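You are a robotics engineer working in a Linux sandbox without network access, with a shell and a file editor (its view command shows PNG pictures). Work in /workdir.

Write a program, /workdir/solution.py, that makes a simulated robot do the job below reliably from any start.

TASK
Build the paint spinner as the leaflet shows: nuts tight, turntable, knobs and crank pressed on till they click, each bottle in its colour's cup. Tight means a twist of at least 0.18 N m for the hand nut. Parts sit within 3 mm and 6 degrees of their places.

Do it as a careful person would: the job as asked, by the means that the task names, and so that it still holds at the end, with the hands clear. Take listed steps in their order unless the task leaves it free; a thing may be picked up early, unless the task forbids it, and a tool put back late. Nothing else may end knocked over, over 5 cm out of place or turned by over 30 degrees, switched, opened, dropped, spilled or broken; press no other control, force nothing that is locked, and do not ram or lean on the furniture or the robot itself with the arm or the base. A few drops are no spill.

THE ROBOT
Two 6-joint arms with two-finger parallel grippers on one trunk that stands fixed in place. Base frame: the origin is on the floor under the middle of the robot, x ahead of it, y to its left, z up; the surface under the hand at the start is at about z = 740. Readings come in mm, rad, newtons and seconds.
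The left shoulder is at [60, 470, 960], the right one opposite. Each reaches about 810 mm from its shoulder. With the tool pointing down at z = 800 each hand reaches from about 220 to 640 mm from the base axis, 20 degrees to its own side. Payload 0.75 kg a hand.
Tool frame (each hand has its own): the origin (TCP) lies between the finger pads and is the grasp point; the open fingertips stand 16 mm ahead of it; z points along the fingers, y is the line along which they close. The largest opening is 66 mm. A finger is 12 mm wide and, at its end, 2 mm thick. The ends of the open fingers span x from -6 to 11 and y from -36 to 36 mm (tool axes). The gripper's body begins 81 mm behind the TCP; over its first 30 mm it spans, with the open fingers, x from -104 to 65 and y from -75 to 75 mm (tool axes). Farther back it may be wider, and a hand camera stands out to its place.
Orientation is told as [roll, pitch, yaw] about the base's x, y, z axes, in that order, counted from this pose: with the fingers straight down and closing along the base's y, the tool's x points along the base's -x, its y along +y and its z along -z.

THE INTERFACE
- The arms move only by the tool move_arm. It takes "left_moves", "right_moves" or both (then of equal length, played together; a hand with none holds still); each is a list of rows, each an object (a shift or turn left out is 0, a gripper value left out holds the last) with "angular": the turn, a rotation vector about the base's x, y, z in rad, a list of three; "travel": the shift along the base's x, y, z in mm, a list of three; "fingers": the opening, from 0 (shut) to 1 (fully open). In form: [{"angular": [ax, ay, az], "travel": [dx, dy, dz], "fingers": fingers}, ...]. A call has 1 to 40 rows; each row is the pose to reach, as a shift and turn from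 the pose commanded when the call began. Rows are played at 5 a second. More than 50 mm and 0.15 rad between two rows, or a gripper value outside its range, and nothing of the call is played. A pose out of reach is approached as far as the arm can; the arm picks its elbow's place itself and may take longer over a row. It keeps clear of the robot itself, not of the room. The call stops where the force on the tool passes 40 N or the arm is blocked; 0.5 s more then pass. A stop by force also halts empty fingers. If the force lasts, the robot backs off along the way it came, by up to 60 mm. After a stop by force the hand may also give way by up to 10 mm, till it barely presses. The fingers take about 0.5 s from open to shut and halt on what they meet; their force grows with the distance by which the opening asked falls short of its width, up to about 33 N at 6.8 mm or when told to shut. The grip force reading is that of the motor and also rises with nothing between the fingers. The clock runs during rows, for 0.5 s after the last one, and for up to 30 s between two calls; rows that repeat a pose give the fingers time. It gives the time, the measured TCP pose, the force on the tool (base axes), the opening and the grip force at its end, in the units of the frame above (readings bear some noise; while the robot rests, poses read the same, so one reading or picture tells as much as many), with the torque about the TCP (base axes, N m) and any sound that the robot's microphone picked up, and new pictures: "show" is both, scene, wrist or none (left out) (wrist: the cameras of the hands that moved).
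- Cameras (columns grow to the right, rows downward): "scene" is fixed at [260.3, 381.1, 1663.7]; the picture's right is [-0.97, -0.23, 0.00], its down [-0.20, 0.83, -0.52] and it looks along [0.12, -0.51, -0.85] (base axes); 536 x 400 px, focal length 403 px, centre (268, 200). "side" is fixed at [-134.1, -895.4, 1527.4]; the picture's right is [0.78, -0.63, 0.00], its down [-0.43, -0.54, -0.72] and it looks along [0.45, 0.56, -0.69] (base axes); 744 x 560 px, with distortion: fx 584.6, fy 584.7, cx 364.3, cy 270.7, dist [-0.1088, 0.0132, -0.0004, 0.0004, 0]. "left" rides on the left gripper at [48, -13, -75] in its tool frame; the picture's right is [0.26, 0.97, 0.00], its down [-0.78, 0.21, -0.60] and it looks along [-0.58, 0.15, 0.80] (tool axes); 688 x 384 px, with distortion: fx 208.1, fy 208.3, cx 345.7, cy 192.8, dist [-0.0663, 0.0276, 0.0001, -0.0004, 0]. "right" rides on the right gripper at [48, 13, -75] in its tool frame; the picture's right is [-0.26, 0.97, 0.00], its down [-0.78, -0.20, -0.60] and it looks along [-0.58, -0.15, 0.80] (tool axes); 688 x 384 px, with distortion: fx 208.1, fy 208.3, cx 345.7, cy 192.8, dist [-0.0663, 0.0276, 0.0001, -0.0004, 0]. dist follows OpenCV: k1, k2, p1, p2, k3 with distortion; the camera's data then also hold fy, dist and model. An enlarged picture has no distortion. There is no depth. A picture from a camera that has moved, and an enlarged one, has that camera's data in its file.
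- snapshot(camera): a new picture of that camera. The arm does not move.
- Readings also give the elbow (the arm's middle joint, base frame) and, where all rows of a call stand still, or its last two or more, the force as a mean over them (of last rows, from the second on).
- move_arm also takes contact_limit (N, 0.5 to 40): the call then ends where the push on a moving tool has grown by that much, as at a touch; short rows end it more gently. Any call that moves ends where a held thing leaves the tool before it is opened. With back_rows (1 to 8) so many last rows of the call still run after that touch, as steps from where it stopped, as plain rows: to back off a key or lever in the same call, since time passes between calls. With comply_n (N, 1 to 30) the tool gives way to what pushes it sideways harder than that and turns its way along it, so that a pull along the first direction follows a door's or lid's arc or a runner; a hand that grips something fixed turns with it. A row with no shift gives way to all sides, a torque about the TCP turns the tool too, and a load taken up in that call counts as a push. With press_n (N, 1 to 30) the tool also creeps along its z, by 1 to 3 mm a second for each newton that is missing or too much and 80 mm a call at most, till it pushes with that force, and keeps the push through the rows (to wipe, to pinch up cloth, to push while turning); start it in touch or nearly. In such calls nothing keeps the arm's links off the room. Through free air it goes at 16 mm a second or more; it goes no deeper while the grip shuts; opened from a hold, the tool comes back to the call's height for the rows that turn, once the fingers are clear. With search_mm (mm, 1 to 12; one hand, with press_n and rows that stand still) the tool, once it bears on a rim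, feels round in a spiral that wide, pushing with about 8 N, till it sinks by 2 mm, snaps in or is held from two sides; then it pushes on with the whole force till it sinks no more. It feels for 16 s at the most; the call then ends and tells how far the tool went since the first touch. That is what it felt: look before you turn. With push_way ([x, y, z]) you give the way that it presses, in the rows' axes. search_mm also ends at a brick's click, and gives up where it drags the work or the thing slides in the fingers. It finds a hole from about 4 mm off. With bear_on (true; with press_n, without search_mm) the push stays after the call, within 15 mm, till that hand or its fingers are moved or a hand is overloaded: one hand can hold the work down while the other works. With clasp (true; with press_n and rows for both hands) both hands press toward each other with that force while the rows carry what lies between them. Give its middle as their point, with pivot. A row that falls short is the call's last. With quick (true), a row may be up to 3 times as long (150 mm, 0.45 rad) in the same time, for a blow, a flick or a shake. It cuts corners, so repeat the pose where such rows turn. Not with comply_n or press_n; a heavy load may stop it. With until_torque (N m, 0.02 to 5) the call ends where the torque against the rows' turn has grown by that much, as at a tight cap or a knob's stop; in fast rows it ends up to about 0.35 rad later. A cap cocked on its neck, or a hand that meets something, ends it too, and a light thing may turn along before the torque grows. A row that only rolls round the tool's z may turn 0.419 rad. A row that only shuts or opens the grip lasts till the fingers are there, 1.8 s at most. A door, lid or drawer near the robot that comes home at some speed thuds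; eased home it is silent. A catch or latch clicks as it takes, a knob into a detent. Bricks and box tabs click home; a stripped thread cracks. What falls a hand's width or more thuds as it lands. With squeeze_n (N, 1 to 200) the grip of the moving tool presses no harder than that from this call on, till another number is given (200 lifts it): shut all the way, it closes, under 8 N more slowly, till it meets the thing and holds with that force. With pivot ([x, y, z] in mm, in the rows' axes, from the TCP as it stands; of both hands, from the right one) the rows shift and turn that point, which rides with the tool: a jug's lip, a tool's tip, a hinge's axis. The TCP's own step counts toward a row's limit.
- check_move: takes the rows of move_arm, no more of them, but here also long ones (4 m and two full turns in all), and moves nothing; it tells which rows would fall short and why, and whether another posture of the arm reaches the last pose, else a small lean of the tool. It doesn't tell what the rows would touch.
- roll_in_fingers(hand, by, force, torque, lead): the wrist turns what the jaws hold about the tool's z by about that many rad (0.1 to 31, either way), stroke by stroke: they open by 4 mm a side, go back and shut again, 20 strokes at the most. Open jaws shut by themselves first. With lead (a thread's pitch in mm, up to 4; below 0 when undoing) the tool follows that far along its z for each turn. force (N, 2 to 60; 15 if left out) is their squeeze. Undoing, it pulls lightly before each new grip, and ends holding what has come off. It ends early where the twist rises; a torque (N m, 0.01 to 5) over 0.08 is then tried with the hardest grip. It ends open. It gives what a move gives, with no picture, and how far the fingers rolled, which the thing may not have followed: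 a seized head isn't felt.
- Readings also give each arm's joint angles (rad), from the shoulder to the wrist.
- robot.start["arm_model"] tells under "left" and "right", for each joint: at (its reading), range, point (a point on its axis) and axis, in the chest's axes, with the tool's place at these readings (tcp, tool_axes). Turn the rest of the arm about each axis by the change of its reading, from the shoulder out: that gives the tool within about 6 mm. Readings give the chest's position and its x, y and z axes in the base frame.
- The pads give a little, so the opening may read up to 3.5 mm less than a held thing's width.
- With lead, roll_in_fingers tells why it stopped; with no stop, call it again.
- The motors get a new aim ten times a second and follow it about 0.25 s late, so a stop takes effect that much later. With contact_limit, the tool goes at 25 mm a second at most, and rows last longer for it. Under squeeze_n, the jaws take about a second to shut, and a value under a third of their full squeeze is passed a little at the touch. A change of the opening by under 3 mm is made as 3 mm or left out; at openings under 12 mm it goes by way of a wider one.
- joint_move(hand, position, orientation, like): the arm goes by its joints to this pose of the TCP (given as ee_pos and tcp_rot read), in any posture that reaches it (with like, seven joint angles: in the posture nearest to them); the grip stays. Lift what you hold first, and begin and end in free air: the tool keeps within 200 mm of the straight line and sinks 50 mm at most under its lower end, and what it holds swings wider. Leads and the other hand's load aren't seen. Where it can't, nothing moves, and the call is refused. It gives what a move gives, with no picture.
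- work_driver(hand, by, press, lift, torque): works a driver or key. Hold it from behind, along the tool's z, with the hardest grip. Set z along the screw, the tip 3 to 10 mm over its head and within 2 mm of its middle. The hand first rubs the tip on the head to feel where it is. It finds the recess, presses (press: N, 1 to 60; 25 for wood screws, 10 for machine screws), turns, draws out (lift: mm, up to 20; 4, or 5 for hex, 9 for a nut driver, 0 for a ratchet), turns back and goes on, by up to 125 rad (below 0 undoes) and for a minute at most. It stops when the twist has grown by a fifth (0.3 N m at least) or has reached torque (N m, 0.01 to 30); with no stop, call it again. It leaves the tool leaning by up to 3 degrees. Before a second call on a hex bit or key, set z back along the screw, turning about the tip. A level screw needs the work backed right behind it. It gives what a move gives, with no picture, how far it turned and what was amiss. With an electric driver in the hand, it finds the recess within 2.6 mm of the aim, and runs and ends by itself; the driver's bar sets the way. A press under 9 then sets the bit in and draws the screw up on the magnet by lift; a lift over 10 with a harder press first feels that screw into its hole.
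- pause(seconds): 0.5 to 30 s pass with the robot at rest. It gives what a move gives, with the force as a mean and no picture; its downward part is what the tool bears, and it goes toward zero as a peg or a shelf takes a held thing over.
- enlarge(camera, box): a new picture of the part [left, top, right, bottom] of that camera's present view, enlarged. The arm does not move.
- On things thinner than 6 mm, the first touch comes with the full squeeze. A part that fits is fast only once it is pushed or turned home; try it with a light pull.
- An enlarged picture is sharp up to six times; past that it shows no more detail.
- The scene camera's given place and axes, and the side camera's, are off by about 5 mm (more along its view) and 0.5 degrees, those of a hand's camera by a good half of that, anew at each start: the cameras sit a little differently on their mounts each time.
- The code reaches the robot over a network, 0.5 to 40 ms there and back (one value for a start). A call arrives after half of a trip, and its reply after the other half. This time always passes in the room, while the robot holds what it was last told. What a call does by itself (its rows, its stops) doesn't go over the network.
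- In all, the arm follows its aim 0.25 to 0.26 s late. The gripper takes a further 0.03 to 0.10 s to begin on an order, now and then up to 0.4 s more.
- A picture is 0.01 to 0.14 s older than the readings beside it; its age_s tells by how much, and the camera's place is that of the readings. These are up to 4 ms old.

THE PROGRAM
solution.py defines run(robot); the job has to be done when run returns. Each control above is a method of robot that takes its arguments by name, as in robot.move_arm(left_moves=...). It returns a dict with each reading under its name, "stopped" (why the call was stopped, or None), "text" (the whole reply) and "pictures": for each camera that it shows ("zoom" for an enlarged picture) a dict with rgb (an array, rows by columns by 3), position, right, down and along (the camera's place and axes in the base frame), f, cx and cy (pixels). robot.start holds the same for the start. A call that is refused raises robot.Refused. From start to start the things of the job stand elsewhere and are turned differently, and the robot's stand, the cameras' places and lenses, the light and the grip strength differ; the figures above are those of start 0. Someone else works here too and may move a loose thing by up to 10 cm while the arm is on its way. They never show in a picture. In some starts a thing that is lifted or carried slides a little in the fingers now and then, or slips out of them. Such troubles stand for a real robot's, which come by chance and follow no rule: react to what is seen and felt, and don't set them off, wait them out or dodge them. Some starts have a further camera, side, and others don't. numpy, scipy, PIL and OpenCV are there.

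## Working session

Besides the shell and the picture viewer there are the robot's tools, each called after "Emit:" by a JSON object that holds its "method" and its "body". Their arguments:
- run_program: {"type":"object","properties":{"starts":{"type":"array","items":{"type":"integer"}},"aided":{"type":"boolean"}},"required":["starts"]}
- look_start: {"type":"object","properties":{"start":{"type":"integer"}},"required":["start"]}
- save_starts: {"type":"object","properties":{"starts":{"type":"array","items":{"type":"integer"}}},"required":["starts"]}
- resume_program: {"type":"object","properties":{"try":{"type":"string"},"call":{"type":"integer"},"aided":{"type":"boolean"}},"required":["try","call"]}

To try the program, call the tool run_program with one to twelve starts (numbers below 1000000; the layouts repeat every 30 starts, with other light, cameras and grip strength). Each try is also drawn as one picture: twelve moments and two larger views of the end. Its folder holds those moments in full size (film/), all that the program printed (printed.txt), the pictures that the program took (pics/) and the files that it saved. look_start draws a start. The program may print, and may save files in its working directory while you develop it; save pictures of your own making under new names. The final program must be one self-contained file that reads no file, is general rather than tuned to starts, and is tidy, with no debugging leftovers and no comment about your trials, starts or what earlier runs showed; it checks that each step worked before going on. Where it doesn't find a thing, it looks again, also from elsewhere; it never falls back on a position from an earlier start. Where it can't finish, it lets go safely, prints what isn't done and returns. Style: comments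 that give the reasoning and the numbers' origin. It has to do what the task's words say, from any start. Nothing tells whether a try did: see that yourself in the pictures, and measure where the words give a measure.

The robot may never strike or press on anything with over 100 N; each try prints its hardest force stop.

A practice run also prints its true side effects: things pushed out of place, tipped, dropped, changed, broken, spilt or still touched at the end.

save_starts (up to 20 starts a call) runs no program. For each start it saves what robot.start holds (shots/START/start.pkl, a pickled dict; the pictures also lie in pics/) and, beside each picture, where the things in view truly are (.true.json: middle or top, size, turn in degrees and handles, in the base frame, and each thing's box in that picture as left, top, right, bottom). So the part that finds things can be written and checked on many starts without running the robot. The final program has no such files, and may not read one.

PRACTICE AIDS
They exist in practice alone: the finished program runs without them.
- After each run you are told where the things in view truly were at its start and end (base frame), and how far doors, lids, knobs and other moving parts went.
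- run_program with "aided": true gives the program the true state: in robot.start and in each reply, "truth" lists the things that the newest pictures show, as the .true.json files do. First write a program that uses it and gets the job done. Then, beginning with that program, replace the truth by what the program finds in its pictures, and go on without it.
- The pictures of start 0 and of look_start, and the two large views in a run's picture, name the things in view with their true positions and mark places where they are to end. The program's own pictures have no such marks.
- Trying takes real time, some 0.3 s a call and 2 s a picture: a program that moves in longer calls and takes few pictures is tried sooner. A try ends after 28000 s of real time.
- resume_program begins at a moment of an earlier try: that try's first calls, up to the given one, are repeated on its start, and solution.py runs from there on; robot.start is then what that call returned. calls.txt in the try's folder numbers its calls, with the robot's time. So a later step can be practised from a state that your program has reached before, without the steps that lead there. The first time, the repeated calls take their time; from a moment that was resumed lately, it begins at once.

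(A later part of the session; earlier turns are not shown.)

```bash
cd /workdir && cat src/k_hands.py
```

```text
# ---------------------------------------------------------------------------------------------
# Taking parts, setting them down and bringing them to their seats.
# ---------------------------------------------------------------------------------------------

def way_out(tool):
    """The direction in which the open fingers slide off a part: as near to upward as their pads allow."""
    return unit(UPWARD - tool[:3, 1] * tool[2, 1])


MESHING = ("double gear", "spindle")
OVER = {"bridge": 9.5, "guard": 18}     # these first pass loosely over the spindle, so much higher up
PLATE_RIM = box_points((-154, -84, 0), (154, 84, 1), 40)[::2]


class Builder(Bench):
    def __init__(self, robot):
        super().__init__(robot)
        self.taken_from = self.taken_with = None        # the poses of the last part and of the tool that lifted it

    def grasp(self, arm, part, hold):
        """Shuts the fingers on a part."""
        grip, opening = GRIPS[part.kind], opening_for(part.kind)
        out = way_out(part.M @ hold)
        self.travel(self.use(arm), offset(part.M @ hold, 35 * out), opening)
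        before = part.M
        view = arm.look(part.middle, 1.1 * part.shape.size + 35)
        prior = resting_belief(0.005, 1.5) if part.shape.size < 80 else resting_belief(0.03)
        if self.see([view], part, prior, resting_belief(0.05, 5), 14) < GOOD_FIT:
            raise Mishap("isn't where it was")
        if part.kind not in NOT_ROUND:              # a round part's turn about its axis doesn't matter
            hold = pose(rz(-heading((inv(before) @ part.M)[:3, 0]))) @ hold
        goal = part.M @ hold
        arm.approach(offset(goal, 22 * out), 10 * out, within=1.0, tries=2)
        short = lambda: (arm.tool - goal)[:3, 3] @ out
        arm.move(goal, 5)
        if short() > 2 and arm.force[2] < 5:
            arm.move(goal, 5)
        if short() > 5:
            raise Mishap("blocked the fingers")
        arm.fingers(0, grip.squeeze)
        if abs(arm.width - grip.width + 1) > 3:
            arm.fingers(opening)
            raise Mishap("wasn't between the fingers")
        arm.load = part
        part.put(part.M, arm)

    def take(self, arm, part, hold):
        """Picks a part up and measures how it sits in the hand."""
        self.grasp(arm, part, hold)
        self.taken_from, self.taken_with = part.M, arm.tool
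        arm.move(raised(arm.tool, 8), 4)
        arm.move(raised(arm.tool, 22), 10)
        self.check_load(arm)

    def check_load(self, arm):
        """Measures how the load sits in the hand."""
        part, tool = arm.load, arm.tool
        view = arm.look(part.middle, 1.1 * part.shape.size + 20)
        pads = tool[:3, :3], apply(tool, (0, 0, 8)) - part.M[:3, 3]
        prior = belief(0.006 if part.shape.size < 45 else 0.03, (2.5, 1.5, 2), *pads)
        swung = [tool @ shift(z=9) @ pose(ry(a)) @ shift(z=-9) @ part.local for a in (-0.9, -0.6, -0.3, 0.3, 0.6, 0.9)]
        slid = [raised(part.M, -far) for far in (7, 14, 21)]
        if self.see([view], part, prior, belief((0.1, 0.25, 0.1), (4, 1.5, 5), *pads), 0, FAIR_FIT, swung + slid) < FAIR_FIT:
            raise Mishap("can't be seen in the hand")
        if GRIPS[part.kind].radius:                 # by convention, a wall is held on the part's +y
            part.local = part.local @ pose(rz(heading(inv(part.local)[:3, 3]) - np.pi / 2))
        if part.kind == "grip":
            self.check_ends(view, part)

    def let_go(self, arm, carrier):
        """Opens the hand wide where there is room, and draws it off: it wanders by some mm as it
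        rises, and a finger that brushed the part would take it along."""
        part, room, opening = arm.load, self.room(), opening_for(arm.load.kind)
        arm.load = None
        part.put(part.M, carrier)
        roomy = [more for more in (5, 10) if room.clearance(arm.tool[None], hand_points(opening + more))[0] > 1]
        arm.fingers(opening if GRIPS[part.kind].radius else opening + max(roomy, default=0))
        clear = offset(arm.tool, 25 * way_out(arm.tool))
        arm.move(clear, 8)
        if gap(arm.tool, clear)[0] > 8:
            arm.move(clear, 8)

    def sink(self, arm, goal, past=3.0):
        """Lowers the hand toward a pose in short stretches, which the soft joints turn into a push
        of 15 N at the most. Returns how far above the pose it is held up."""
        height = arm.tool[2, 3] - goal[2, 3]
        for _ in range(20):
            before, aim = height, max(height - 7, -past)
            arm.move(raised(goal, aim), 3.5)
            height = arm.tool[2, 3] - goal[2, 3]
            if height < 1 - past or (arm.force[2] >= TOUCH and height > min(aim + 2, before - 1)):
                break
        return height

    def set_down(self, arm, stops):
        """Puts the load down in the handiest of these poses. If it sits too badly in the hand for
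        any, the hand goes back to where it took it."""
        part, room = arm.load, self.room()
        tools = np.concatenate([alike(part.kind, M) for M in stops]) @ inv(part.local)
        cost = effort(arm, room, raised(tools, 2), opening_for(part.kind))
        if cost.min() == np.inf:
            cost = effort(arm, room, raised(tools, 8), opening_for(part.kind), 20)
        goal = tools[cost.argmin()] if cost.min() < np.inf else self.taken_with
        self.travel(arm, raised(goal, 25))
        self.sink(arm, goal, 6 if part.kind != "dish" else 0)
        self.let_go(arm, None)

    def sight_pose(self, arm, goal, X):
        """The nearest pose to one above the goal from which the camera sees the place X, and a
        good part of the base, past the fingers and their load."""
        marks = np.r_[X + np.r_[14 * SPINS[::4, :3, 0], [(0, 0, -12)]], apply(self.base.M, PLATE_RIM)]
        offsets = [np.r_[far * rz(a)[:2, 0], up] for far in (0, 20, 35, 50, 70, 90, 115) for up in (0, 20, 45)
                   for a in (np.radians(range(0, 360, 30)) if far else [0])]
        poses = np.array([offset(goal, d) for d in sorted(offsets, key=np.linalg.norm)])
        good = within_range(arm.joints_for(poses))
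        good &= self.room().clearance(raised(poses, -4), self.moving_points(arm)) > 3
        fingers = finger_shape(arm.width)
        near = [(part.shape, part.M) for part in self.things(arm.load)
                if part.carrier is self.base and np.linalg.norm(part.middle - X) < 130]
        best = []
        for M in poses[good]:
            camera = M @ arm.mount
            eye, seen = camera[:3, 3], apply(inv(camera), marks)
            rays, far = unit(marks - eye), np.linalg.norm(marks - eye, axis=1)
            shown = (abs(seen[:, :2]) < seen[:, 2:] * (1.2, 0.75)).all(1)
            for shape, N in [(fingers, M), (arm.load.shape, M @ arm.load.local)] + near:
                shown &= shape.hit(apply(inv(N), eye), rays @ N[:3, :3]) > far - 22
            best.append((shown[:7].mean() + min(shown[7:].mean(), 0.25), M))
            if best[-1][0] >= 1.25:
                break
        return max(best, key=lambda b: b[0], default=(0, raised(goal, 45)))[1]

    def assembly(self):
        """The base and the large parts on it as one shape, and what may hide them."""
        riders = [self.fitted[kind] for kind in ("bridge", "guard") if kind in self.fitted]
        others = [(part.shape, part.M) for part in self.things(self.base, *riders)
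                  if np.linalg.norm(part.middle - self.base.middle) < 300]
        return Group([(BASE, np.eye(4))] + [(part.shape, part.local) for part in riders]), others

    def see_base(self, view, guesses=None):
        """Measures the base anew: it is light, and slides at every sideways push."""
        whole, others = self.assembly()
        found = []
        for (turn, place, rounds), guess in product(((0.03, 6, (6,)), (0.1, 15, COARSE), (0.2, 40, (60, 40) + COARSE)),
                                                    guesses or [self.base.M]):
            prior, level = belief((0.006, 0.006, turn), (place, place, 1.5)), pose(rz(heading(guess[:3, 0])), (*guess[:2, 3], PLATE))
            M = sharpen([view], whole, fit([view], whole, level, prior, rounds, others)[0], prior, others)
            found.append((merit_of([view], whole, M, others, 0.15), M))
            if found[-1][0] > 0.7:
                break
        merit, M = max(found, key=lambda f: f[0])
        if merit < GOOD_FIT:
            raise Mishap("lost sight of the base")
        self.base.put(M, None)
        return merit

    def find_base_again(self, arm):
        """Looks for the base from high up, to 120 mm and 35 degrees from where it was."""
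        self.look_from_above(arm, self.base.middle, 400)
        view = arm.look(self.base.middle, 560)
        small = view.shrunk(int(np.ceil(view.scale(self.base.middle) / 0.25)))
        tried = [slide_into_place(small, self.assembly()[0], self.base.M @ pose(rz(a)), 120) for a in np.linspace(-0.6, 0.6, 13)]
        self.see_base(view, [self.base.M] + best_of(tried, 3))

    def see_rider(self, view, part):
        """Measures a part on the base. It can only turn there, so any shift is that of the base."""
        local, turn = part.local, (0.004, 0.004, 0.2 if part.kind == "crank" else 0.004)
        self.see([view], part, belief(turn, (1, 1, 0.7)), belief(turn, (3, 3, 0.7)), least=FAIR_FIT)
        seen = part.M
        part.local = local @ pose(rz(heading((inv(local) @ part.local)[:3, 0])))
        self.base.put(offset(self.base.M, (seen - part.M)[:3, 3]), None)

    def see_host(self, arm, host, X):
        """Measures the base and, most exactly near the place X, the part that takes the next one."""
        views = [arm.look(), arm.look(X, 70)]
        self.see_base(views[0])
        if host is self.base:
            prior = belief((0.003, 0.003, 0.004), (1.2, 1.2, 0.8))
            host.put(fit(views, FITTINGS, host.M, prior, (4, 4, 3, 2), self.in_front(host))[0], None)
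        else:
            self.see_rider(views[1], host)
        return views

    def meshing(self, arm, step, seat):
        """The seat, turned by under half a tooth so that the teeth fall between those of its mate."""
        mate = self.fitted["crank gear" if step.kind == "double gear" else "double gear"]
        self.see([arm.look(mate.middle, 125)], mate, belief((0.004, 0.004, 0.1), (0.4, 0.4, 0.4)))
        turn_of = lambda M: heading((inv(self.base.M) @ M)[:3, 0])
        wanted = np.pi / 10 - 3 * (turn_of(mate.M) - np.pi)
        return seat @ pose(rz(wrap(wanted - turn_of(seat), 2 * np.pi / arm.load.shape.tooth_count)))

    def holding(self, arm, M):
        """Measures the load, and returns the tool's pose that holds it in the pose M."""
        self.check_load(arm)
        tool = M @ inv(arm.load.local)
        slid = (inv(arm.load.local) - inv(self.taken_from) @ self.taken_with)[2] @ (0, 0, 9, 1)     # the pads, up the part
        if slid > 7 or gap(forward(arm.side, arm.joints_for(tool) + arm.offset), tool)[0] > 3:
            raise BadHold("sits badly in the hand")
        return tool

    def bring_over(self, arm, step):
        """Takes the load to just above where it enters, by sight. Returns the tool's pose at the seat."""
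        part, host = arm.load, self.fitted[step.host]
        seats = lambda: seats_for(step, host.M, self.base.M)
        costs = seat_costs(arm, self.room(), step, seats(), inv(part.local)[None])[0]
        if costs.min() == np.inf:
            costs = seat_costs(arm, self.room(), step._replace(spare=0), seats(), raised(inv(part.local), 4)[None])[0]
        if costs.min() == np.inf:
            raise BadHold("sits badly in the hand")
        seat = seats()[0][costs.argmin()]
        clear = step.entry + OVER.get(step.kind, 0) + 3 - (seat[2, 3] - apply(host.M, step.seat)[2])
        X = apply(host.M, step.seat) + (0, 0, step.entry)
        if step.kind in OVER:
            X = apply(self.base.M, (SPINDLE_X, PIN_Y, 60))
        self.travel(arm, self.sight_pose(arm, raised(seat @ inv(part.local), clear + 8), X))
        self.see_host(arm, host, X)
        seat = seats()[0][costs.argmin()]
        if step.kind in MESHING:
            seat = self.meshing(arm, step, seat)
        self.travel(arm, self.holding(arm, raised(seat, clear + 12)))
        above = self.holding(arm, raised(seat, clear))
        arm.approach(above, 10 * UPWARD)
        if aside(arm.tool, above) > 6:
            raise Mishap("doesn't get over its seat")
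        return raised(above, -clear)
```

```bash
cd /workdir && cat src/g_find.py src/j_bench.py
```

```text
# ---------------------------------------------------------------------------------------------
# Finding the parts.
# ---------------------------------------------------------------------------------------------

def resting_belief(tilt, height=3.0):
    """What is known of a part on the table before it is seen: nearly level, and about how high."""
    return belief((tilt, tilt, 0.5), (15, 15, height))


def merit_of(views, shape, M, others=(), in_view=0.6):
    """How well the views bear a part's pose out: about 0.8 where it is right, under 0.5 elsewhere,
    and less where a smaller share of it than in_view is in the pictures."""
    edges, colours, shares = np.array([agreement(view, shape, M, others) for view in views]).T
    weight = 0.25 if {"black", "white"} & set(shape.cone_colours) else 0.5      # these differ little from the mats
    return ((1 - weight) * edges + weight * np.minimum(1.3 * colours, 1)) @ shares / max(shares.sum(), in_view)


def best_phase(views, shape, M, others=()):
    """A gear's pose, turned about its axis to where its teeth are."""
    turns = [M @ pose(rz(2 * np.pi * k / 8 / shape.tooth_count)) for k in range(-4, 4)]
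    return max(turns, key=lambda N: sum(agreement(view, shape, N, others)[0] for view in views))


def sharpen(views, shape, M, prior, others=()):
    """Fits a part that is within a few mm of its pose, first in pictures in which it is small."""
    guess = M
    for pixels_a_mm in (0.8, 1.6, 3.5, 9):
        small = [view.shrunk(int(round(view.scale(M[:3, 3]) / pixels_a_mm))) for view in views]
        if shape.tooth_count and pixels_a_mm == 1.6:
            M = best_phase(small, shape, M, others)
            guess = guess @ pose(rz(heading((inv(guess) @ M)[:3, 0])))
        M = fit(small, shape, M, prior, (3, 3), others, guess)[0]
    return M


def best_of(tried, count):
    """The poses with the highest scores, from pairs of score and pose."""
    return [M for _, M in sorted(tried, key=lambda pair: -pair[0])[:count]]


def cocked(M):
    """The poses of a part that lies with one side on something."""
    return [M @ pose(rot(angle * axis)) for angle in (0.25, 0.45, 0.65) for axis in SPINS[::2, :3, 0]]


def recognise(view, kind, place, reach, fallen=False):
    """The merit of the best pose for this kind of part within reach of a place, and that pose."""
    shape, rests = SHAPES[kind], []
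    small = view.shrunk(int(round(view.scale(place) / np.clip(40 / shape.size, 0.6, 1.5))))

    def best_fit(poses, prior):
        tried = []
        for R in np.array(poses)[:, :3, :3]:
            middle = view.at_height(view.project(place), MAT - 2 - ((shape.points - shape.middle) @ R[2]).min())
            tried.append(slide_into_place(small, shape, pose(R, middle - R @ shape.middle), reach))
        fits = [sharpen([view], shape, M, prior) for M in best_of(tried, 3)]
        return max(((merit_of([view], shape, M), M) for M in fits), key=lambda t: t[0])

    for rest in RESTS[kind]:
        if rest in (0, 180) and kind not in NOT_ROUND:
            yaws = np.arange(4) * np.pi / 2 / shape.tooth_count if shape.tooth_count else [0]
        else:
            yaws = np.radians(np.arange(0, 360, 5 if kind == "bridge" else 45 if rest == 35 else 15))
        rests += [resting(kind, rest, yaw, place) for yaw in yaws]
    found = best_fit(rests, resting_belief(0.12))
    if fallen and found[0] < 0.65:
        return max(found, best_fit(cocked(found[1]), resting_belief(0.2, 5)), key=lambda t: t[0])
    return found


def hollowness(view, part):
    """Which end of the crank's grip a view shows (0 for its foot), and how dark that end's middle
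    is beside its rim; None if it shows neither well."""
    eye, length = apply(inv(part.M), view.eye), 2 * part.shape.middle[2]
    end = UPWARD * length * (eye[2] > length / 2)
    uv = view.project(apply(part.M, end + np.multiply.outer((1.5, 2.8, 5.6, 6.2), SPINS[:, :3, 0])))
    if abs(unit(eye - end)[2]) < 0.5 or view.shows(uv).mean() < 0.7:
        return None
    middle, rim = np.median(sample(view.rgb, uv).reshape(2, -1), axis=1)
    return end[2], middle / rim


def views_of(views, X, size, count):
    """Those of the views that show a place best: all round it, large and from above."""
    ring = X + size / 2 * np.array([rz(a)[:, 0] for a in np.arange(8) * np.pi / 4] + [0 * UPWARD])
    worth = [view.shows(view.project(ring)).mean() ** 3 * view.scale(X) * unit(view.eye - X)[2] for view in views]
    return [views[k] for k in np.argsort(worth)[::-1][:count] if worth[k] > 0.3 * max(worth)]


def blobs(share, kind):
    """The middles of the patches on a colour's chart that have about the size of this kind."""
    size, width = SHAPES[kind].size, np.ptp(SHAPES[kind].points[:, 1])
    mask = cv2.morphologyEx((share > 0.4).astype(np.uint8), cv2.MORPH_OPEN, np.ones((int(width / 6 / CELL) + 1,) * 2))
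    found = []
    for outline in cv2.findContours(mask, cv2.RETR_EXTERNAL, cv2.CHAIN_APPROX_NONE)[0]:
        (column, row), sides, _ = cv2.minAreaRect(outline)
        short, long = (np.sort(sides) + 1) * CELL
        if short > 0.4 * width and long < 1.3 * size + 20 and (size < 90 or long > size / 2):
            middle = np.r_[MAP_CORNER + np.array([row, column]) * CELL, CHART_HEIGHT]
            found.append((cv2.contourArea(outline) * CELL ** 2 / size ** 2, middle))
    return [middle for _, middle in sorted(found, key=lambda f: -f[0])[:12]]


def find_parts(views, chart, kinds, known, fallen=False):
    """Recognises parts of these kinds, the largest first, apart from the known things' points.
    Those that may have fallen are also looked for in cocked poses."""
    found = []
    on_table = cv2.blur((chart["wood"] + chart["mat"]).astype(np.float32), (121, 121)) > 0.15
    for kind in sorted(set(kinds), key=lambda kind: (-np.ptp(SHAPES[kind].points[:, :2], axis=0).prod(), kind)):
        taken = distance_to(np.any([footprint(X) for X in known + [part.points for part in found]], axis=0)) < 3
        shape, tried = SHAPES[kind], []
        for place in blobs(chart[shape.colour] * (on_table & ~taken), kind):
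            best = views_of(views, place, shape.size + 10, 3)
            for first in best[:2]:
                M = recognise(first, kind, place, 8 + shape.size / 5, fallen)[1]
                merits = [merit_of([view], shape, sharpen([view], shape, M, belief(0.03, 2))) for view in best]
                tried.append((np.mean(merits) - 0.1 / len(merits), M))
            for view in best:
                view.maps.clear()
        fresh = []
        for merit, M in sorted(tried, key=lambda t: -t[0]):
            part = Part(kind, M)
            apart = not taken[cells(part.middle)] and all(np.linalg.norm(part.middle - other.middle) > 15 for other in fresh)
            if merit > 0.45 and apart:
                fresh.append(part)
        found += fresh[:kinds.count(kind)]
    return found


# ---------------------------------------------------------------------------------------------
# The work bench: what is known of it, looking, and moving the hands over it.
# ---------------------------------------------------------------------------------------------

GOOD_FIT, FAIR_FIT = 0.5, 0.4      # the lesser merit will do where the hand has felt that the part is
HOLLOW = 0.6        # the grip's hole is a quarter as bright as its rim, its shut end about as bright


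class Bench:
    def __init__(self, robot):
        self.robot = robot
        self.arms = self.right, self.left = Arm(robot, "right"), Arm(robot, "left")
        self.base = self.heights = self.usable = None
        self.parts, self.fitted = [], {}

    def survey_views(self, stagger=0.0):
        """Pictures of the whole work area, from above the leaflet's top. The parts lie within
        530 mm of the base to either side; the wall at the table's end is some 300 mm farther."""
        views = []
        for arm in self.arms:
            self.park(*(other for other in self.arms if other is not arm))
            rows = [y for y in self.base.M[1, 3] + stagger + np.arange(-420, 550, 120) if (y < 0) == (arm is self.right)]
            for k, y in enumerate(rows):
                for x in (290, 450, 610)[::(-1) ** k]:
                    way = np.array([x, y, 0]) - SHOULDER[arm.side] * (1, 1, 0)
                    reach = np.linalg.norm(way)
                    M = pose(hand_axes(heading(way), np.interp(reach, (250, 450, 560, 720), (-0.05, 0.05, 0.25, 0.35))),
                             SHOULDER[arm.side] + way * min(560 / reach, 1) + (0, 0, 60))
                    arm.swing_to(arm.joints_for(M), WIDE_OPEN)
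                    sight = arm.tool @ arm.mount[:, 3]
                    views.append(arm.look(sight[:3] + 370 * arm.tool[:3, :3] @ CLEAR_SIGHT, 340))
                    views[-1].note_wood()
        return views

    def survey(self):
        """Calibrates the arms, finds all parts and maps the table."""
        high_views, views = [], []
        self.base = self.fitted["base"] = Part("base", calibrate_arms(self.arms, high_views))
        for stagger in (0, 60):
            views += self.survey_views(stagger)
            chart = colour_chart(views, {SHAPES[kind].colour for kind in KIT} | {"wood", "mat"})
            self.parts = find_parts(views, chart, KIT, [self.base.points])
            if len(self.parts) == len(KIT):
                break
        self.heights = height_map(views + high_views, chart, self.things())
        self.usable = footprint(np.concatenate([part.points for part in self.things()]))    # surely on the table
        for part in self.parts:
            if part.kind == "bridge":
                self.usable &= ~footprint(part.points)                                     # it hides its rails

    def things(self, *without):
        return [part for part in [self.base] + self.parts if part not in without]

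    def room(self, *without):
        return Room(self.heights, self.things(*without, *(arm.load for arm in self.arms)))

    def in_front(self, part):
        """The shapes and poses of what may hide this part."""
        return [(other.shape, other.M) for other in self.things(part)
                if np.linalg.norm(other.middle - part.middle) < (other.shape.size + part.shape.size) / 2 + 90]

    def see(self, views, part, prior, loose=None, reach=0, least=GOOD_FIT, tipped=()):
        """Fits a part to these views, from up to reach mm off, and keeps the fit if it is good.
        Where it is poor, the looser prior gets a try, if need be from the tipped poses, and is
        believed if it fits clearly better."""
        shape, others, guess = part.shape, self.in_front(part), part.M
        coarse = lambda: views[0].shrunk(int(round(views[0].scale(part.middle) / np.clip(40 / shape.size, 0.6, 1.5))))
        if reach:
            guess = slide_into_place(coarse(), shape, guess, reach)[1]
        M = sharpen(views, shape, guess, prior, others)
        merit = merit_of(views, shape, M, others, 0.2)
        if merit < 0.8 and loose is not None:
            starts = [M, fit(views, shape, guess, loose, (40,) + COARSE, others)[0]]
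            if merit < GOOD_FIT:
                starts += best_of([slide_into_place(coarse(), shape, N, 5) for N in tipped], 4)
            for start in starts:
                N = sharpen(views, shape, sharpen(views, shape, start, loose, others), loose, others)
                other = merit_of(views, shape, N, others, 0.2)
                if other > merit + 0.1:
                    merit, M = other - 0.08, N
        if merit > least:
            part.put(M, part.carrier)
        return merit

    def moving_points(self, arm, opening=None):
        """Points on the hand and on what it holds, in the tool's frame."""
        points = hand_points(round(max(arm.width, opening or 0)))
        if arm.load is None:
            return points
        X = arm.load.shape.points
        return np.r_[points, with_margin(apply(arm.load.local, X[::len(X) // 600 + 1]), 2)]

    def travel(self, arm, goal, opening=None):
        """Takes the hand straight up, across and straight down to a pose, as low as there is room."""
        room, points, start = self.room(), self.moving_points(arm, opening), arm.tool
        droop = min(4 + gap(start, goal)[0] / 20, 14)       # a long move keeps less well to its way
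        routes = []
        for rise, pull in product((0, 12, 30, 55, 85, 120, 170, 230), (0, 0.25)):
            top = max(start[2, 3], goal[2, 3]) + rise
            ends = [raised(M, top - M[2, 3]) for M in (start, goal)]
            inner = [moved(M, np.r_[0, 0, 0, (SHOULDER[arm.side] - M[:3, 3]) * (pull, pull, 0)]) for M in ends]
            corners = [arm.joints_for(M) for M in ([ends[0], *inner, ends[1]] if pull else ends)]
            path = np.concatenate([np.linspace(a, b, int(abs(b - a).max() / 0.025) + 2) for a, b in zip(corners, corners[1:])])
            clear = room.clearance(np.array([raised(forward(arm.side, q), -droop) for q in path]), points).min()
            routes.append((min(clear, droop), ends, corners))
            if clear >= droop:
                break
        _, ends, corners = max(routes, key=lambda route: route[0])
        if ends[0][2, 3] > start[2, 3] + 1:
            arm.move(ends[0], 20)
        for q in corners[1:]:
            arm.swing_to(q, opening)
        if ends[1][2, 3] > goal[2, 3] + 1:
            arm.move(goal, 20)

    def park(self, *arms):
        for arm in arms:
            M = forward(arm.side, PARKED[arm.side])
            if gap(arm.tool, M)[0] > 60:
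                if self.heights is None:
                    arm.swing_to(PARKED[arm.side])
                else:
                    self.travel(arm, M)

    def use(self, arm):
        self.park(*(other for other in self.arms if other is not arm))
        return arm

    def nearer_arm(self, X):
        reach = [np.linalg.norm((X - SHOULDER[arm.side])[:2]) for arm in self.arms]
        return self.right if reach[0] < max(reach[1], 620) else self.left

    def look_from_above(self, arm, X, distance, yaws=(0, 0.6, -0.6, 1.2, -1.2), leans=(0.2, 0, 0.45, -0.2, 0.7)):
        """Takes the camera to the first of these viewpoints on X that the arm can reach."""
        room, bearing = self.room(), heading(X - SHOULDER[arm.side])
        poses = np.array([arm.viewpoint(X, distance + farther, hand_axes(bearing + yaw, lean))
                          for farther in (0, 50, 120) for yaw in yaws for lean in leans])
        good = within_range(arm.joints_for(poses)) & (room.clearance(raised(poses, -15), hand_points(WIDE_OPEN)) > 10)
        self.travel(arm, poses[good.argmax() if good.any() else -1], None if arm.load else WIDE_OPEN)

    def inspect(self, part):
        """Measures a loose part from close by. Tells whether it is still there."""
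        arm, shape = self.use(self.nearer_arm(part.middle)), part.shape
        self.look_from_above(arm, part.middle, 165 + shape.size / 3)
        view = arm.look(part.middle, 1.1 * shape.size + 45)
        merit = self.see([view], part, resting_belief(0.12), resting_belief(0.2, 5), 15, tipped=cocked(part.M))
        if merit < 0.65:
            other, M = recognise(view, part.kind, part.middle, 20)
            if other > max(merit, GOOD_FIT):
                merit = other
                part.put(M, None)
        if merit < GOOD_FIT:
            return False
        # One picture tells a small part's tilt and height poorly, and most stand or lie level on the floor.
        axis, middle, others = part.M[:3, 2], part.middle, self.in_front(part)
        M = pose(swing(axis, unit(axis * (1, 1, 0)) if abs(axis[2]) < 0.5 else UPWARD) @ part.M[:3, :3])
        above = middle[2] + (apply(M, shape.points) - apply(M, shape.middle))[:, 2].min() - min(self.heights[cells(middle)], MAT)
        if above < 6:
            middle = view.at_height(view.project(middle), middle[2] - above)
        M = sharpen([view], shape, shift(*(middle - apply(M, shape.middle))) @ M, resting_belief(0.004, 1.5), others)
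        if merit_of([view], shape, M, others) > merit - (0.15 if gap(M, part.M)[1] < 0.12 else 0.04):
            part.put(M, None)
        if part.kind == "grip":
            self.tell_ends(arm, part)
        return True

    def tell_ends(self, arm, part):
        """The crank's grip has nearly the same outline either way round, so look into one end."""
        axis = part.M[:3, 2]
        if abs(axis[2]) < 0.7:
            yaw = wrap(heading(axis) - heading(part.middle - SHOULDER[arm.side]), np.pi)
            self.look_from_above(arm, part.middle, 160, (yaw, 0.75 * yaw, yaw + np.pi), (0.6, 0.5, 0.75))
        view = arm.look(part.middle, 60)
        self.see([view], part, resting_belief(0.01, 1.5), reach=8)
        self.check_ends(view, part)

    def check_ends(self, view, part):
        """Turns the grip's pose end for end if the view shows its hole at the top or none at its foot."""
        seen = hollowness(view, part)
        note("ends", seen)
        if seen and (seen[1] < HOLLOW) == (seen[0] > 0):
            part.put(part.M @ pose(rx(np.pi), 2 * part.shape.middle), part.carrier)

    def views_round(self, X):
        """Four pictures of the table to some 200 mm round a place."""
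        arm, views = self.use(self.nearer_arm(X)), []
        for corner in SPINS[3::6]:
            self.look_from_above(arm, X + 70 * corner[:3, 0], 380)
            views.append(arm.look(X + 20 * corner[:3, 0], 420))
        return views

    def locate(self, part):
        """Finds a loose part: where it was last seen, else round that place, else anywhere."""
        X, colour = np.r_[part.middle[:2], CHART_HEIGHT], part.shape.colour
        alike_in_colour = [other.points for other in self.parts if other is not part and other.shape.colour == colour]
        cups = [apply(self.base.M, apply(shift(*place), SHAPES["knob"].points)) for place in CUPS.values()]
        for look in (None, lambda: self.views_round(X), self.survey_views, lambda: self.survey_views(60)):
            if look:
                views = look()
                chart = colour_chart(views, {colour, "wood", "mat"})
                found = find_parts(views, chart, [part.kind], alike_in_colour + cups, fallen=True)
                if not found:
                    continue
                part.put(found[0].M, None)
            if self.inspect(part):
                return
        raise Failure(f"the {part.kind} wasn't found")
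```

```bash
cd /workdir && cat src/d_see.py; cat exp/vw.py; cat exp/d15.py; cat exp/dbg.py
```

```text
# ---------------------------------------------------------------------------------------------
# Pictures, and fitting a shape's pose to them.
# ---------------------------------------------------------------------------------------------

def sample(image, uv):
    """The image's values at any array of pixel positions."""
    flat = uv.reshape(len(uv), -1, 2).astype(np.float32)
    values = cv2.remap(image, flat[..., 0], flat[..., 1], cv2.INTER_LINEAR, borderMode=cv2.BORDER_REPLICATE)
    return values.reshape(uv.shape[:-1] + image.shape[2:])


def camera_pose(picture):
    axes = np.array([picture["right"], picture["down"], picture["along"]]).T
    return pose(Rotation.from_matrix(axes).as_matrix(), picture["position"])


GRAIN_FLOOR = 0.12      # of the slope of the root of the pixel values: well above the cameras' noise


class View:
    """An enlarged (and so undistorted) picture from a hand's camera."""

    def __init__(self, picture, arm):
        self.arm, self.opening, self.q = arm, arm.width, arm.q
        self.f, self.centre = picture["f"], np.array([picture["cx"], picture["cy"]]) - 0.5
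        self.raw = picture["rgb"]
        self.size = np.array(self.raw.shape[1::-1])
        self.maps = {}                  # what has been worked out from the picture so far
        self.update()

    @property
    def rgb(self):
        if "rgb" not in self.maps:
            self.maps["rgb"] = cv2.GaussianBlur(self.raw.astype(np.float32), (0, 0), 0.8)
        return self.maps["rgb"]

    def update(self):
        """Places the camera by the arm's present calibration, and marks what the fingers hide."""
        self.tool = forward(self.arm.side, self.q + self.arm.offset)
        self.pose = self.tool @ self.arm.mount
        self.eye = self.pose[:3, 3]
        self.hidden = np.zeros(self.rgb.shape[:2], np.uint8)
        doubt = np.r_[np.eye(3), -np.eye(3)] * self.arm.mount_doubt
        for heights in zip(FINGER[:-1, 0], FINGER[1:, 0]):
            for X in finger_points(self.opening, heights):
                uv = self.project(apply(self.tool, (X[:, None] + doubt).reshape(-1, 3)))
                cv2.fillConvexPoly(self.hidden, cv2.convexHull(np.clip(uv, -2e4, 2e4).astype(np.int32)), 1)

    def shrunk(self, factor):
        """The same view with so many times fewer pixels each way."""
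        if factor <= 1:
            return self
        if factor not in self.maps:
            small = self.maps[factor] = copy.copy(self)
            small.size, small.maps = self.size // factor, {}
            small.maps["rgb"], small.hidden = (
                cv2.resize(image[:small.size[1] * factor, :small.size[0] * factor], tuple(small.size), interpolation=cv2.INTER_AREA)
                for image in (self.rgb, self.hidden))
            small.f, small.centre = self.f / factor, (self.centre + 0.5) / factor - 0.5
        self.maps[factor].pose, self.maps[factor].eye = self.pose, self.eye
        return self.maps[factor]

    def grain(self):
        """The direction of the edges at each pixel, as cosine and sine of twice their normal's
        angle; near zero where there is no edge."""
        if "grain" not in self.maps:
            level = np.sqrt(self.rgb + 10)              # makes edges in the dark count alike
            dx, dy = (cv2.Sobel(level, cv2.CV_32F, *order) / 8 for order in ((1, 0), (0, 1)))
            xx, yy, xy = (dx * dx).sum(2), (dy * dy).sum(2), (dx * dy).sum(2)
            self.maps["grain"] = np.dstack([xx - yy, 2 * xy]) / (xx + yy + GRAIN_FLOOR ** 2)[..., None]
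        return self.maps["grain"]

    def project(self, X):
        X = (X - self.eye) @ self.pose[:3, :3]
        return X[..., :2] / np.maximum(X[..., 2:], 1) * self.f + self.centre

    def rays(self, uv):
        xy = (np.asarray(uv) - self.centre) / self.f
        return unit(np.concatenate([xy, np.ones_like(xy[..., :1])], -1)) @ self.pose[:3, :3].T

    def at_height(self, uv, z):
        rays = self.rays(uv)
        return self.eye + rays * (z - self.eye[2]) / np.minimum(rays[..., 2:], -1e-3)

    def shows(self, uv, margin=2):
        inside = ((uv >= margin) & (uv < self.size - 1 - margin)).all(-1)
        column, row = np.moveaxis(np.clip(uv + 0.5, 0, self.size - 1).astype(int), -1, 0)
        return inside & (self.hidden[row, column] == 0)

    def scale(self, X):
        """Pixels for a millimetre at this place."""
        return self.f / max((X - self.eye) @ self.pose[:3, 2], 30)

    def colour(self, name):
        """How well each pixel fits the named colour, from 0 to 1."""
        if name not in self.maps:
            if "hsv" not in self.maps:
                self.maps["hsv"] = cv2.split(cv2.cvtColor(self.rgb * self.arm.balance, cv2.COLOR_RGB2HSV))
            self.maps[name] = colour_match(name, *self.maps["hsv"]).astype(np.float32)
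        return self.maps[name]

    def note_wood(self):
        """Balances the camera's colours by the table's, over all views so far."""
        rgb = self.rgb[::4, ::4]
        h, s, v = cv2.split(cv2.cvtColor(rgb / 255, cv2.COLOR_RGB2HSV))
        wood = (h > 22) & (h < 60) & (s > 0.25) & (s < 0.65) & (v > 0.3)
        if wood.mean() > 0.05:
            self.arm.woods.append(np.median(rgb[wood], axis=0))
            self.arm.balance = (WOOD / np.median(self.arm.woods, axis=0) / 255).astype(np.float32)

    def colours_at(self, names, uv):
        """The match with each point's own colour; the points run along the first axis."""
        values = np.zeros(uv.shape[:-1], np.float32)
        for name in set(names):
            values[names == name] = sample(self.colour(name), uv[names == name])
        return values


class Edges:
    """The points of a shape's edges that a view shows, with their normals in the picture."""

    def __init__(self, view, shape, M, others=(), spacing=5.0):
        eye = apply(inv(M), view.eye)
        X, along, outward, names = shape.edges(eye, spacing / view.scale(M[:3, 3]))
        uv = view.project(apply(M, X))
        keep = view.shows(uv)
        self.share = keep.mean()                # of the edges, those in the picture and past the fingers
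        far = np.linalg.norm(X - eye, axis=1)
        keep[keep] = shape.hit(eye, unit(X[keep] - eye)) > far[keep] - 0.6
        for other, N in others:
            keep[keep] = other.hit(apply(inv(N), view.eye), view.rays(uv[keep]) @ N[:3, :3]) > far[keep] - 1.5
        self.X, self.uv, self.names = apply(M, X[keep]), uv[keep], names[keep]
        self.normal = unit(view.project(self.X + along[keep] @ M[:3, :3].T * 0.1) - self.uv)[:, ::-1] * (1, -1)
        out = view.project(self.X + outward[keep] @ M[:3, :3].T * 0.1) - self.uv
        self.normal *= np.where((out * self.normal).sum(1) < 0, -1, 1)[:, None]
        beside = view.rays(self.uv + 1.5 * self.normal) @ M[:3, :3]
        self.outline = outward[keep].any(1) & (self.names != "steel") & (shape.hit(eye, beside, self.names) == np.inf)

    def across(self, steps):
        return self.uv[:, None] + self.normal[:, None] * np.asarray(steps)[None, :, None]

    def along_grain(self, view, uv):
        """From 1 where the picture has an edge of each point's direction to -1 across it."""
        x, y = self.normal.T
        return np.einsum("n...k,nk->n...", sample(view.grain(), uv), np.c_[x * x - y * y, 2 * x * y])

    def by_colour(self, view, reach):
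        """How far out along each normal the shape's colour ends, and how clearly."""
        steps = np.arange(-reach - 3, reach + 4)
        uv = self.across(steps)
        total = np.cumsum(view.colours_at(self.names, uv), axis=1)
        drop = (2 * total[:, 3:-3] - total[:, :-6] - total[:, 6:]) / 3 * view.shows(uv[:, 3:-3], 0)
        best = (drop * np.exp(-(steps[3:-3] / reach) ** 2)).argmax(1)
        return steps[best + 3] + 0.5, ramp(drop[np.arange(len(best)), best], 0.15, 0.6) * self.outline

    def by_gradient(self, view, reach):
        """How far along each normal the nearest clear edge lies, to a fraction of a pixel."""
        steps = np.arange(-reach - 1, reach + 1.1, 0.5)
        values = sample(view.rgb, self.across(steps))
        slope = np.linalg.norm(values[:, 2:] - values[:, :-2], axis=2)
        slope /= np.sqrt((values[:, 1:-1].mean(2) + 15) / 120)      # an edge in the dark is fainter
        a, b, c = slope[:, :-2], slope[:, 1:-1], slope[:, 2:]
        merit = ((b >= c) & (b > a)) * np.minimum(b, 25) * np.exp(-1.4 * (steps[2:-2] / reach) ** 2)
        best = np.arange(len(b)), merit.argmax(1)
        a, b, c = a[best], b[best], c[best]
        found = steps[best[1] + 2] + 0.25 * (a - c) / np.minimum(a - 2 * b + c, -1e-6) * (merit[best] > 0)
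        return found, ramp(b, 2, 10) * (merit[best] > 0)

    def slopes(self, view, origin):
        """Pixels along the normals for each rad about the origin and each mm."""
        X = (self.X - view.eye) @ view.pose[:3, :3]
        G = np.c_[self.normal, -(self.normal * X[:, :2]).sum(1) / X[:, 2]] * view.f / X[:, 2:] @ view.pose[:3, :3].T
        return np.c_[np.cross(self.X - origin, G), G]


def moved(M, d):
    """M turned about its own origin and shifted, both in the base's axes."""
    return pose(rot(d[:3]) @ M[:3, :3], M[:3, 3] + d[3:])


def difference(M, N):
    return np.r_[rotvec(M[:3, :3] @ N[:3, :3].T), M[:3, 3] - N[:3, 3]]


def belief(turn, place, axes=np.eye(3), pivot=(0, 0, 0)):
    """The information in a guess with these standard deviations about and along the axes, which
    pass through a pivot at that offset from the shape's origin."""
    A = adjoint(pose(None, -np.array(pivot))).T @ np.kron(np.eye(2), axes)
    return A @ np.diag(1 / np.r_[np.broadcast_to(turn, 3), np.broadcast_to(place, 3)] ** 2.0) @ A.T


COARSE, FINE = (24, 12, 6), (4, 3, 2)       # reaches of the search in pixels, round by round


def fit(views, shape, M, prior, rounds=COARSE + FINE, others=(), guess=None):
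    """The pose that lays the shape's edges on the pictures', and the information in it.
    Long reaches go by colour, which has few false edges; short ones by the sharper gradient."""
    guess, information = M if guess is None else guess, np.zeros((6, 6))
    for reach in rounds:
        rows = []
        for view in views:
            edges = Edges(view, shape, M, others)
            if len(edges.X) >= 8:
                found, weight = (edges.by_colour if reach > 4 else edges.by_gradient)(view, reach)
                # The shapes are good to 0.15 mm, and neighbouring points err alike: count 40 at most.
                noise = np.hypot(0.22 * reach, 0.15 * view.scale(M[:3, 3]))
                rows.append(np.c_[edges.slopes(view, M[:3, 3]), found,
                                  weight / max(weight.sum() / 40, 1) / noise ** 2])
        if not rows:
            break
        rows = np.concatenate(rows)
        J, found, weight = rows[:, :6], rows[:, 6], rows[:, 7]
        d, pull = np.zeros(6), prior @ difference(M, guess)
        for width in reach * np.array([1, 0.6, 0.4, 0.4]):
            w = weight / (1 + ((found - J @ d) / width) ** 2) ** 2
            information = J.T @ (J * w[:, None])
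            d = np.linalg.solve(information + prior, J.T @ (w * found) - pull)
        M = moved(M, d)
    return M, information


def agreement(view, shape, M, others=()):
    """The shares of the edges that the picture bears out, of the outline at which the colour
    ends, and of the shape that is in view."""
    edges = Edges(view, shape, M, others)
    if edges.outline.sum() < 6:
        return 0.0, 0.0, 0.0
    slack = np.clip(0.45 * view.scale(M[:3, 3]), 0.9, 2.5)
    found, weight = edges.by_gradient(view, 3)
    inner, outer = view.colours_at(edges.names, edges.across([-1.2 - slack, 1.2 + slack]))[edges.outline].T
    borne_out = (abs(found) < slack) * (weight > 0) * ramp(edges.along_grain(view, edges.uv), 0, 0.5)
    return np.mean(borne_out), np.mean(inner - outer), edges.share


def swing_into_place(view, shape, M, angle):
    """Tries turns of the camera up to this angle, and moves the shape to where its colours fit best."""
    edges = Edges(view, shape, M, spacing=9)
    if edges.outline.sum() < 6:
        return M
    gap = max(0.12 * angle * view.f, 2)
    rays, names = view.rays(edges.across([-gap, gap]))[edges.outline], edges.names[edges.outline]
    x, y, z = np.meshgrid(*(np.linspace(-angle, angle, n) for n in (15, 15, 5)))
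    sight = swing(view.pose[:3, 2], unit(M[:3, 3] - view.eye)) @ view.pose[:3, :3]
    turns = Rotation.from_rotvec(np.c_[x.ravel(), y.ravel(), z.ravel()] @ sight.T).as_matrix()
    uv = view.project(view.eye + 100 * np.einsum("tij,nkj->ntki", turns, rays))
    match = view.colours_at(names, uv)
    best = turns[((match[..., 0] - match[..., 1]) * view.shows(uv).all(-1)).sum(0).argmax()]
    return pose(best, view.eye - best @ view.eye) @ M


def slide_into_place(view, shape, M, reach):
    """Slides the shape across the picture by up to reach mm, at its own height, to where its
    edges and colours fit best. Returns how well they do, and the pose."""
    middle = apply(M, shape.middle)
    edges = Edges(view, shape, M, spacing=max(3, shape.size * view.scale(middle) / 25))
    if edges.outline.sum() < 8:
        return 0, M
    count = min(int(reach * view.scale(middle) / 1.5) + 1, 20)
    steps = np.stack(np.meshgrid(*[np.arange(-count, count + 1) * 1.5] * 2), -1).reshape(-1, 2)
    uv = edges.uv[:, None] + steps
    shown, outline = view.shows(uv), edges.outline
    inner, outer = (view.colours_at(edges.names[outline], uv[outline] + k * edges.normal[outline, None]) for k in (-2, 2))
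    merit = ((edges.along_grain(view, uv) * shown).mean(0) + 0.5 * ((inner - outer) * shown[outline]).mean(0))
    target = view.at_height(view.project(middle) + steps[merit.argmax()], middle[2])
    return merit.max() * min(edges.share + 0.4, 1), moved(M, np.r_[0, 0, 0, target - middle])
__name__='x';exec(open('/workdir/exp/pl.py').read())
import re,glob,json,gzip
def view_of(run,n,job,L):
    name,k,o=L[n-1];assert name=='enlarge',name
    f=sorted(glob.glob(f'/workdir/runs/{run}/pics/*zoom.json'),key=lambda f:int(f.split('/')[-1].split('_')[0]))[sum(x[0]=='enlarge' for x in L[:n])-1];pic=json.load(open(f));pic['rgb']=cv2.imread(f[:-5]+'.png')[:,:,::-1]
    arm=getattr(job,k['camera']);arm.width=[x for x in L[:n] if x[0]=='move_arm'][-1][2][arm.side+'_grip_width']
    arm.q=inverse(arm.side,camera_pose(pic)@inv(arm.told_mount));return View(pic,arm)
def seen(kind,where,runs):
    for run in runs:
        job=load(run,0);L=pickle.load(open(f'/workdir/runs/{run}/log.pkl','rb'))
        for l in open(f'/workdir/runs/{run}/log.txt'):
            m=re.match(r'# (\d+) \S+ see (.*%s) (%s) (\S+) .* at \[(.*)\] tilt (\S+)'%(kind,where),l)
            if m and float(m[6])<4: yield run,int(m[1]),m[2],m[3],float(m[4]),view_of(run,int(m[1]),job,L),shift(*map(float,m[5].split()))
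exec(open('/workdir/exp/vw.py').read())
for run,ck,n,kind in (('020_start93',5,317,'bridge'),('020_start93',5,325,'bridge'),('020_start156',5,355,'bridge'),('020_start60',5,290,'bridge'),('020_start173',16,1453,None),('018_start66',11,969,None),('020_start104',1,153,None),('020_start156',7,780,None),('019_start63',16,1559,None)):
    job=load(run,ck);L=pickle.load(open(f'/workdir/runs/{run}/log.pkl','rb'))
    v=view_of(run,n,job,L);arm=v.arm
    if kind:
        part=job.choose(job.steps()[ck])
        l=[l for l in open(f'/workdir/runs/{run}/log.txt') if 'see bridge check_load' in l and int(l.split()[1])>n][0]
        p=list(map(float,re.search(r'at \[(.*)\]',l)[1].split()));part.put(pose(job.base.M[:3,:3],p),arm);arm.load=part;v=view_of(run,n,job,L)
    whole,others=job.assembly();prior=belief((0.006,0.006,0.03),(6,6,1.5))
    M=sharpen([v],whole,fit([v],whole,job.base.M,prior,(6,),others)[0],prior,others)
    print(run,ck,np.array(agreement(v,whole,M,others)),merit_of([v],whole,M,others,0.15),difference(M,job.base.M)[3:])


import pickle,os,time,traceback
np.set_printoptions(precision=2,suppress=True,linewidth=2200)
LOG=open('log.txt','w');ST={'n':0,'t':0,'k':0}
def _f(a): return '%.2f'%a if isinstance(a,(float,np.floating)) else str(a)
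def note(*a): LOG.write('# %d %.0fs '%(ST['n'],ST['t'])+' '.join(map(_f,a))+'\n');LOG.flush()
class Rec:
    def __init__(s,r): s.r=r;s.start=r.start;s.Refused=r.Refused;s.log=[];s.job=None
    def __getattr__(s,n):
        def f(**k):
            ST['n']+=1
            o=getattr(s.r,n)(**k);ST['t']=o.get('t',ST['t'])
            if n!='enlarge':
                h=k.get('hand') or ('left' if 'left_moves' in k else 'right');a=[x for x in s.job.arms if x.side==h][0]
                R=Rotation.from_euler("xyz",o[h+"_tcp_rot"]).as_matrix()@DOWN;M=forward(h,inverse(h,pose(R,o[h+'_ee_pos']))+a.offset)
                rows=k.get(h+'_moves',[]);opt={x:y for x,y in k.items() if not x.endswith('_moves') and x!='push_way'}
                known=('stop','t:','left_','right_','chest','left joints','right joints')
                extra=' | '.join(l for l in o['text'].split('\n') if l.strip() and not l.startswith(known))
                fr=__import__('sys')._getframe(1);st=[]
                while fr and len(st)<6: st.append(fr.f_code.co_name);fr=fr.f_back
                st=[x for x in st if x not in('send','follow','move','run','carry_out','w')]
                LOG.write('%d %.0fs %s %s r%d %s p%s F%s M%s w%.1f g%.0f %s %s %s\n'%(ST['n'],ST['t'],h[0],'<'.join(st[:2]),len(rows),rows and np.round(rows[-1]['travel'],1),np.round(M[:3,3],1),np.round(o.get(h+'_mean force',o[h+'_force'])),np.array(o[h+'_moment']),o[h+'_grip_width'],o[h+'_finger_force'],opt or '',(o['stopped'] or '')[:110],extra[:420]));LOG.flush()
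            s.log.append((n,k,{a:b for a,b in o.items() if a not in('pictures','truth')}));return o
        return f
def overlay(v,items,name,others=()):
    im=(np.clip(v.rgb*v.arm.balance,0,1)**0.8*255).astype(np.uint8)
    for sh,M in items:
        E=Edges(v,sh,M,others,spacing=7)
        for u,o in zip(E.uv,E.outline): cv2.circle(im,tuple(np.round(u*16).astype(int)),14,(0,255,0) if o else (0,255,255),-1,cv2.LINE_AA,4)
    ST['k']+=1;cv2.imwrite('o%04d_%03d_%s.jpg'%(ST['n'],ST['k'],name.replace(' ','_')),im[:,:,::-1])
_see=Bench.see
def w(self,views,part,*a,**k):
    M0=part.M;m=_see(self,views,part,*a,**k);d=difference(part.M,M0)
    note('see',part.kind,__import__('sys')._getframe(1).f_code.co_name,m,'d',np.degrees(d[:3]),d[3:],'at',part.M[:3,3],'tilt',np.degrees(tilt_of(part.M)))
    overlay(views[0],[(part.shape,part.M)],part.kind,self.in_front(part));return m
Bench.see=w
_sb=Builder.see_base
def w(self,view,*a):
    M0=self.base.M
    try: m=_sb(self,view,*a)
    finally: overlay(view,[(BASE,self.base.M)],'base',self.in_front(self.base))
    d=difference(self.base.M,M0);note('see base',__import__('sys')._getframe(1).f_code.co_name,m,'d',np.degrees(d[:3]),d[3:]);return m
Builder.see_base=w
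_sh=Builder.see_host
def w(self,arm,host,X):
    views=_sh(self,arm,host,X)
    if host is self.base: overlay(views[1],[(FITTINGS,self.base.M)],'pin',self.in_front(self.base))
    return views
Builder.see_host=w
ARMK=('offset','squeeze','command','told_mount','mount','mount_doubt','balance','woods','lens','q','width')
def checkpoint(job,name):
    th=job.things();car=lambda p:None if p.carrier is None else p.carrier.side if isinstance(p.carrier,Arm) else th.index(p.carrier)
    rest={k:v for k,v in vars(job).items() if k not in('robot','arms','right','left','base','parts','fitted')}
    d=dict(n=ST['n'],arms=[{k:getattr(a,k) for k in ARMK} for a in job.arms],parts=[(p.kind,p.local,car(p)) for p in th],fitted={k:th.index(p) for k,p in job.fitted.items()},rest=rest)
    import gzip;pickle.dump(d,gzip.open('ck_%s.pkl'%name,'wb',1));note('CHECKPOINT',name)
def drive(robot,job,first=0,last=99):
    for k,step in list(enumerate(job.steps()))[first:last]:
        checkpoint(job,str(k))
        try: job.carry_out(step)
        except Exception as e:
            note(traceback.format_exc());print(step.kind,repr(e)[:150])
            if any(a.load for a in job.arms) or k<6: break
    try: job.withdraw()
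    except Exception: note(traceback.format_exc())
    pickle.dump(robot.log,open('log.pkl','wb'))
def resume(robot,run,k,last=99):
    robot=Rec(robot);robot.job=job=Job.__new__(Job);restore(job,f'/workdir/runs/{run}/ck_{k}.pkl',robot);drive(robot,job,k,last)
def restore(job,fn,robot):
    import gzip;d=pickle.load(gzip.open(fn,'rb'));job.robot=robot;job.arms=[]
    for side,e in zip(('right','left'),d['arms']):
        a=Arm.__new__(Arm);vars(a).update(e);a.robot,a.side,a.load,a.reply,a.clicks=robot,side,None,{'text':''},0;job.arms.append(a)
    job.right,job.left=job.arms;th=[Part(k,M) for k,M,_ in d['parts']]
    for p,(_,_,c) in zip(th,d['parts']):
        if isinstance(c,str): p.carrier=getattr(job,c);p.carrier.load=p
        elif c is not None: p.carrier=th[c]
    job.base,job.parts=th[0],th[1:];job.fitted={k:th[i] for k,i in d['fitted'].items()};vars(job).update(d['rest']);ST['n']=d['n']
```

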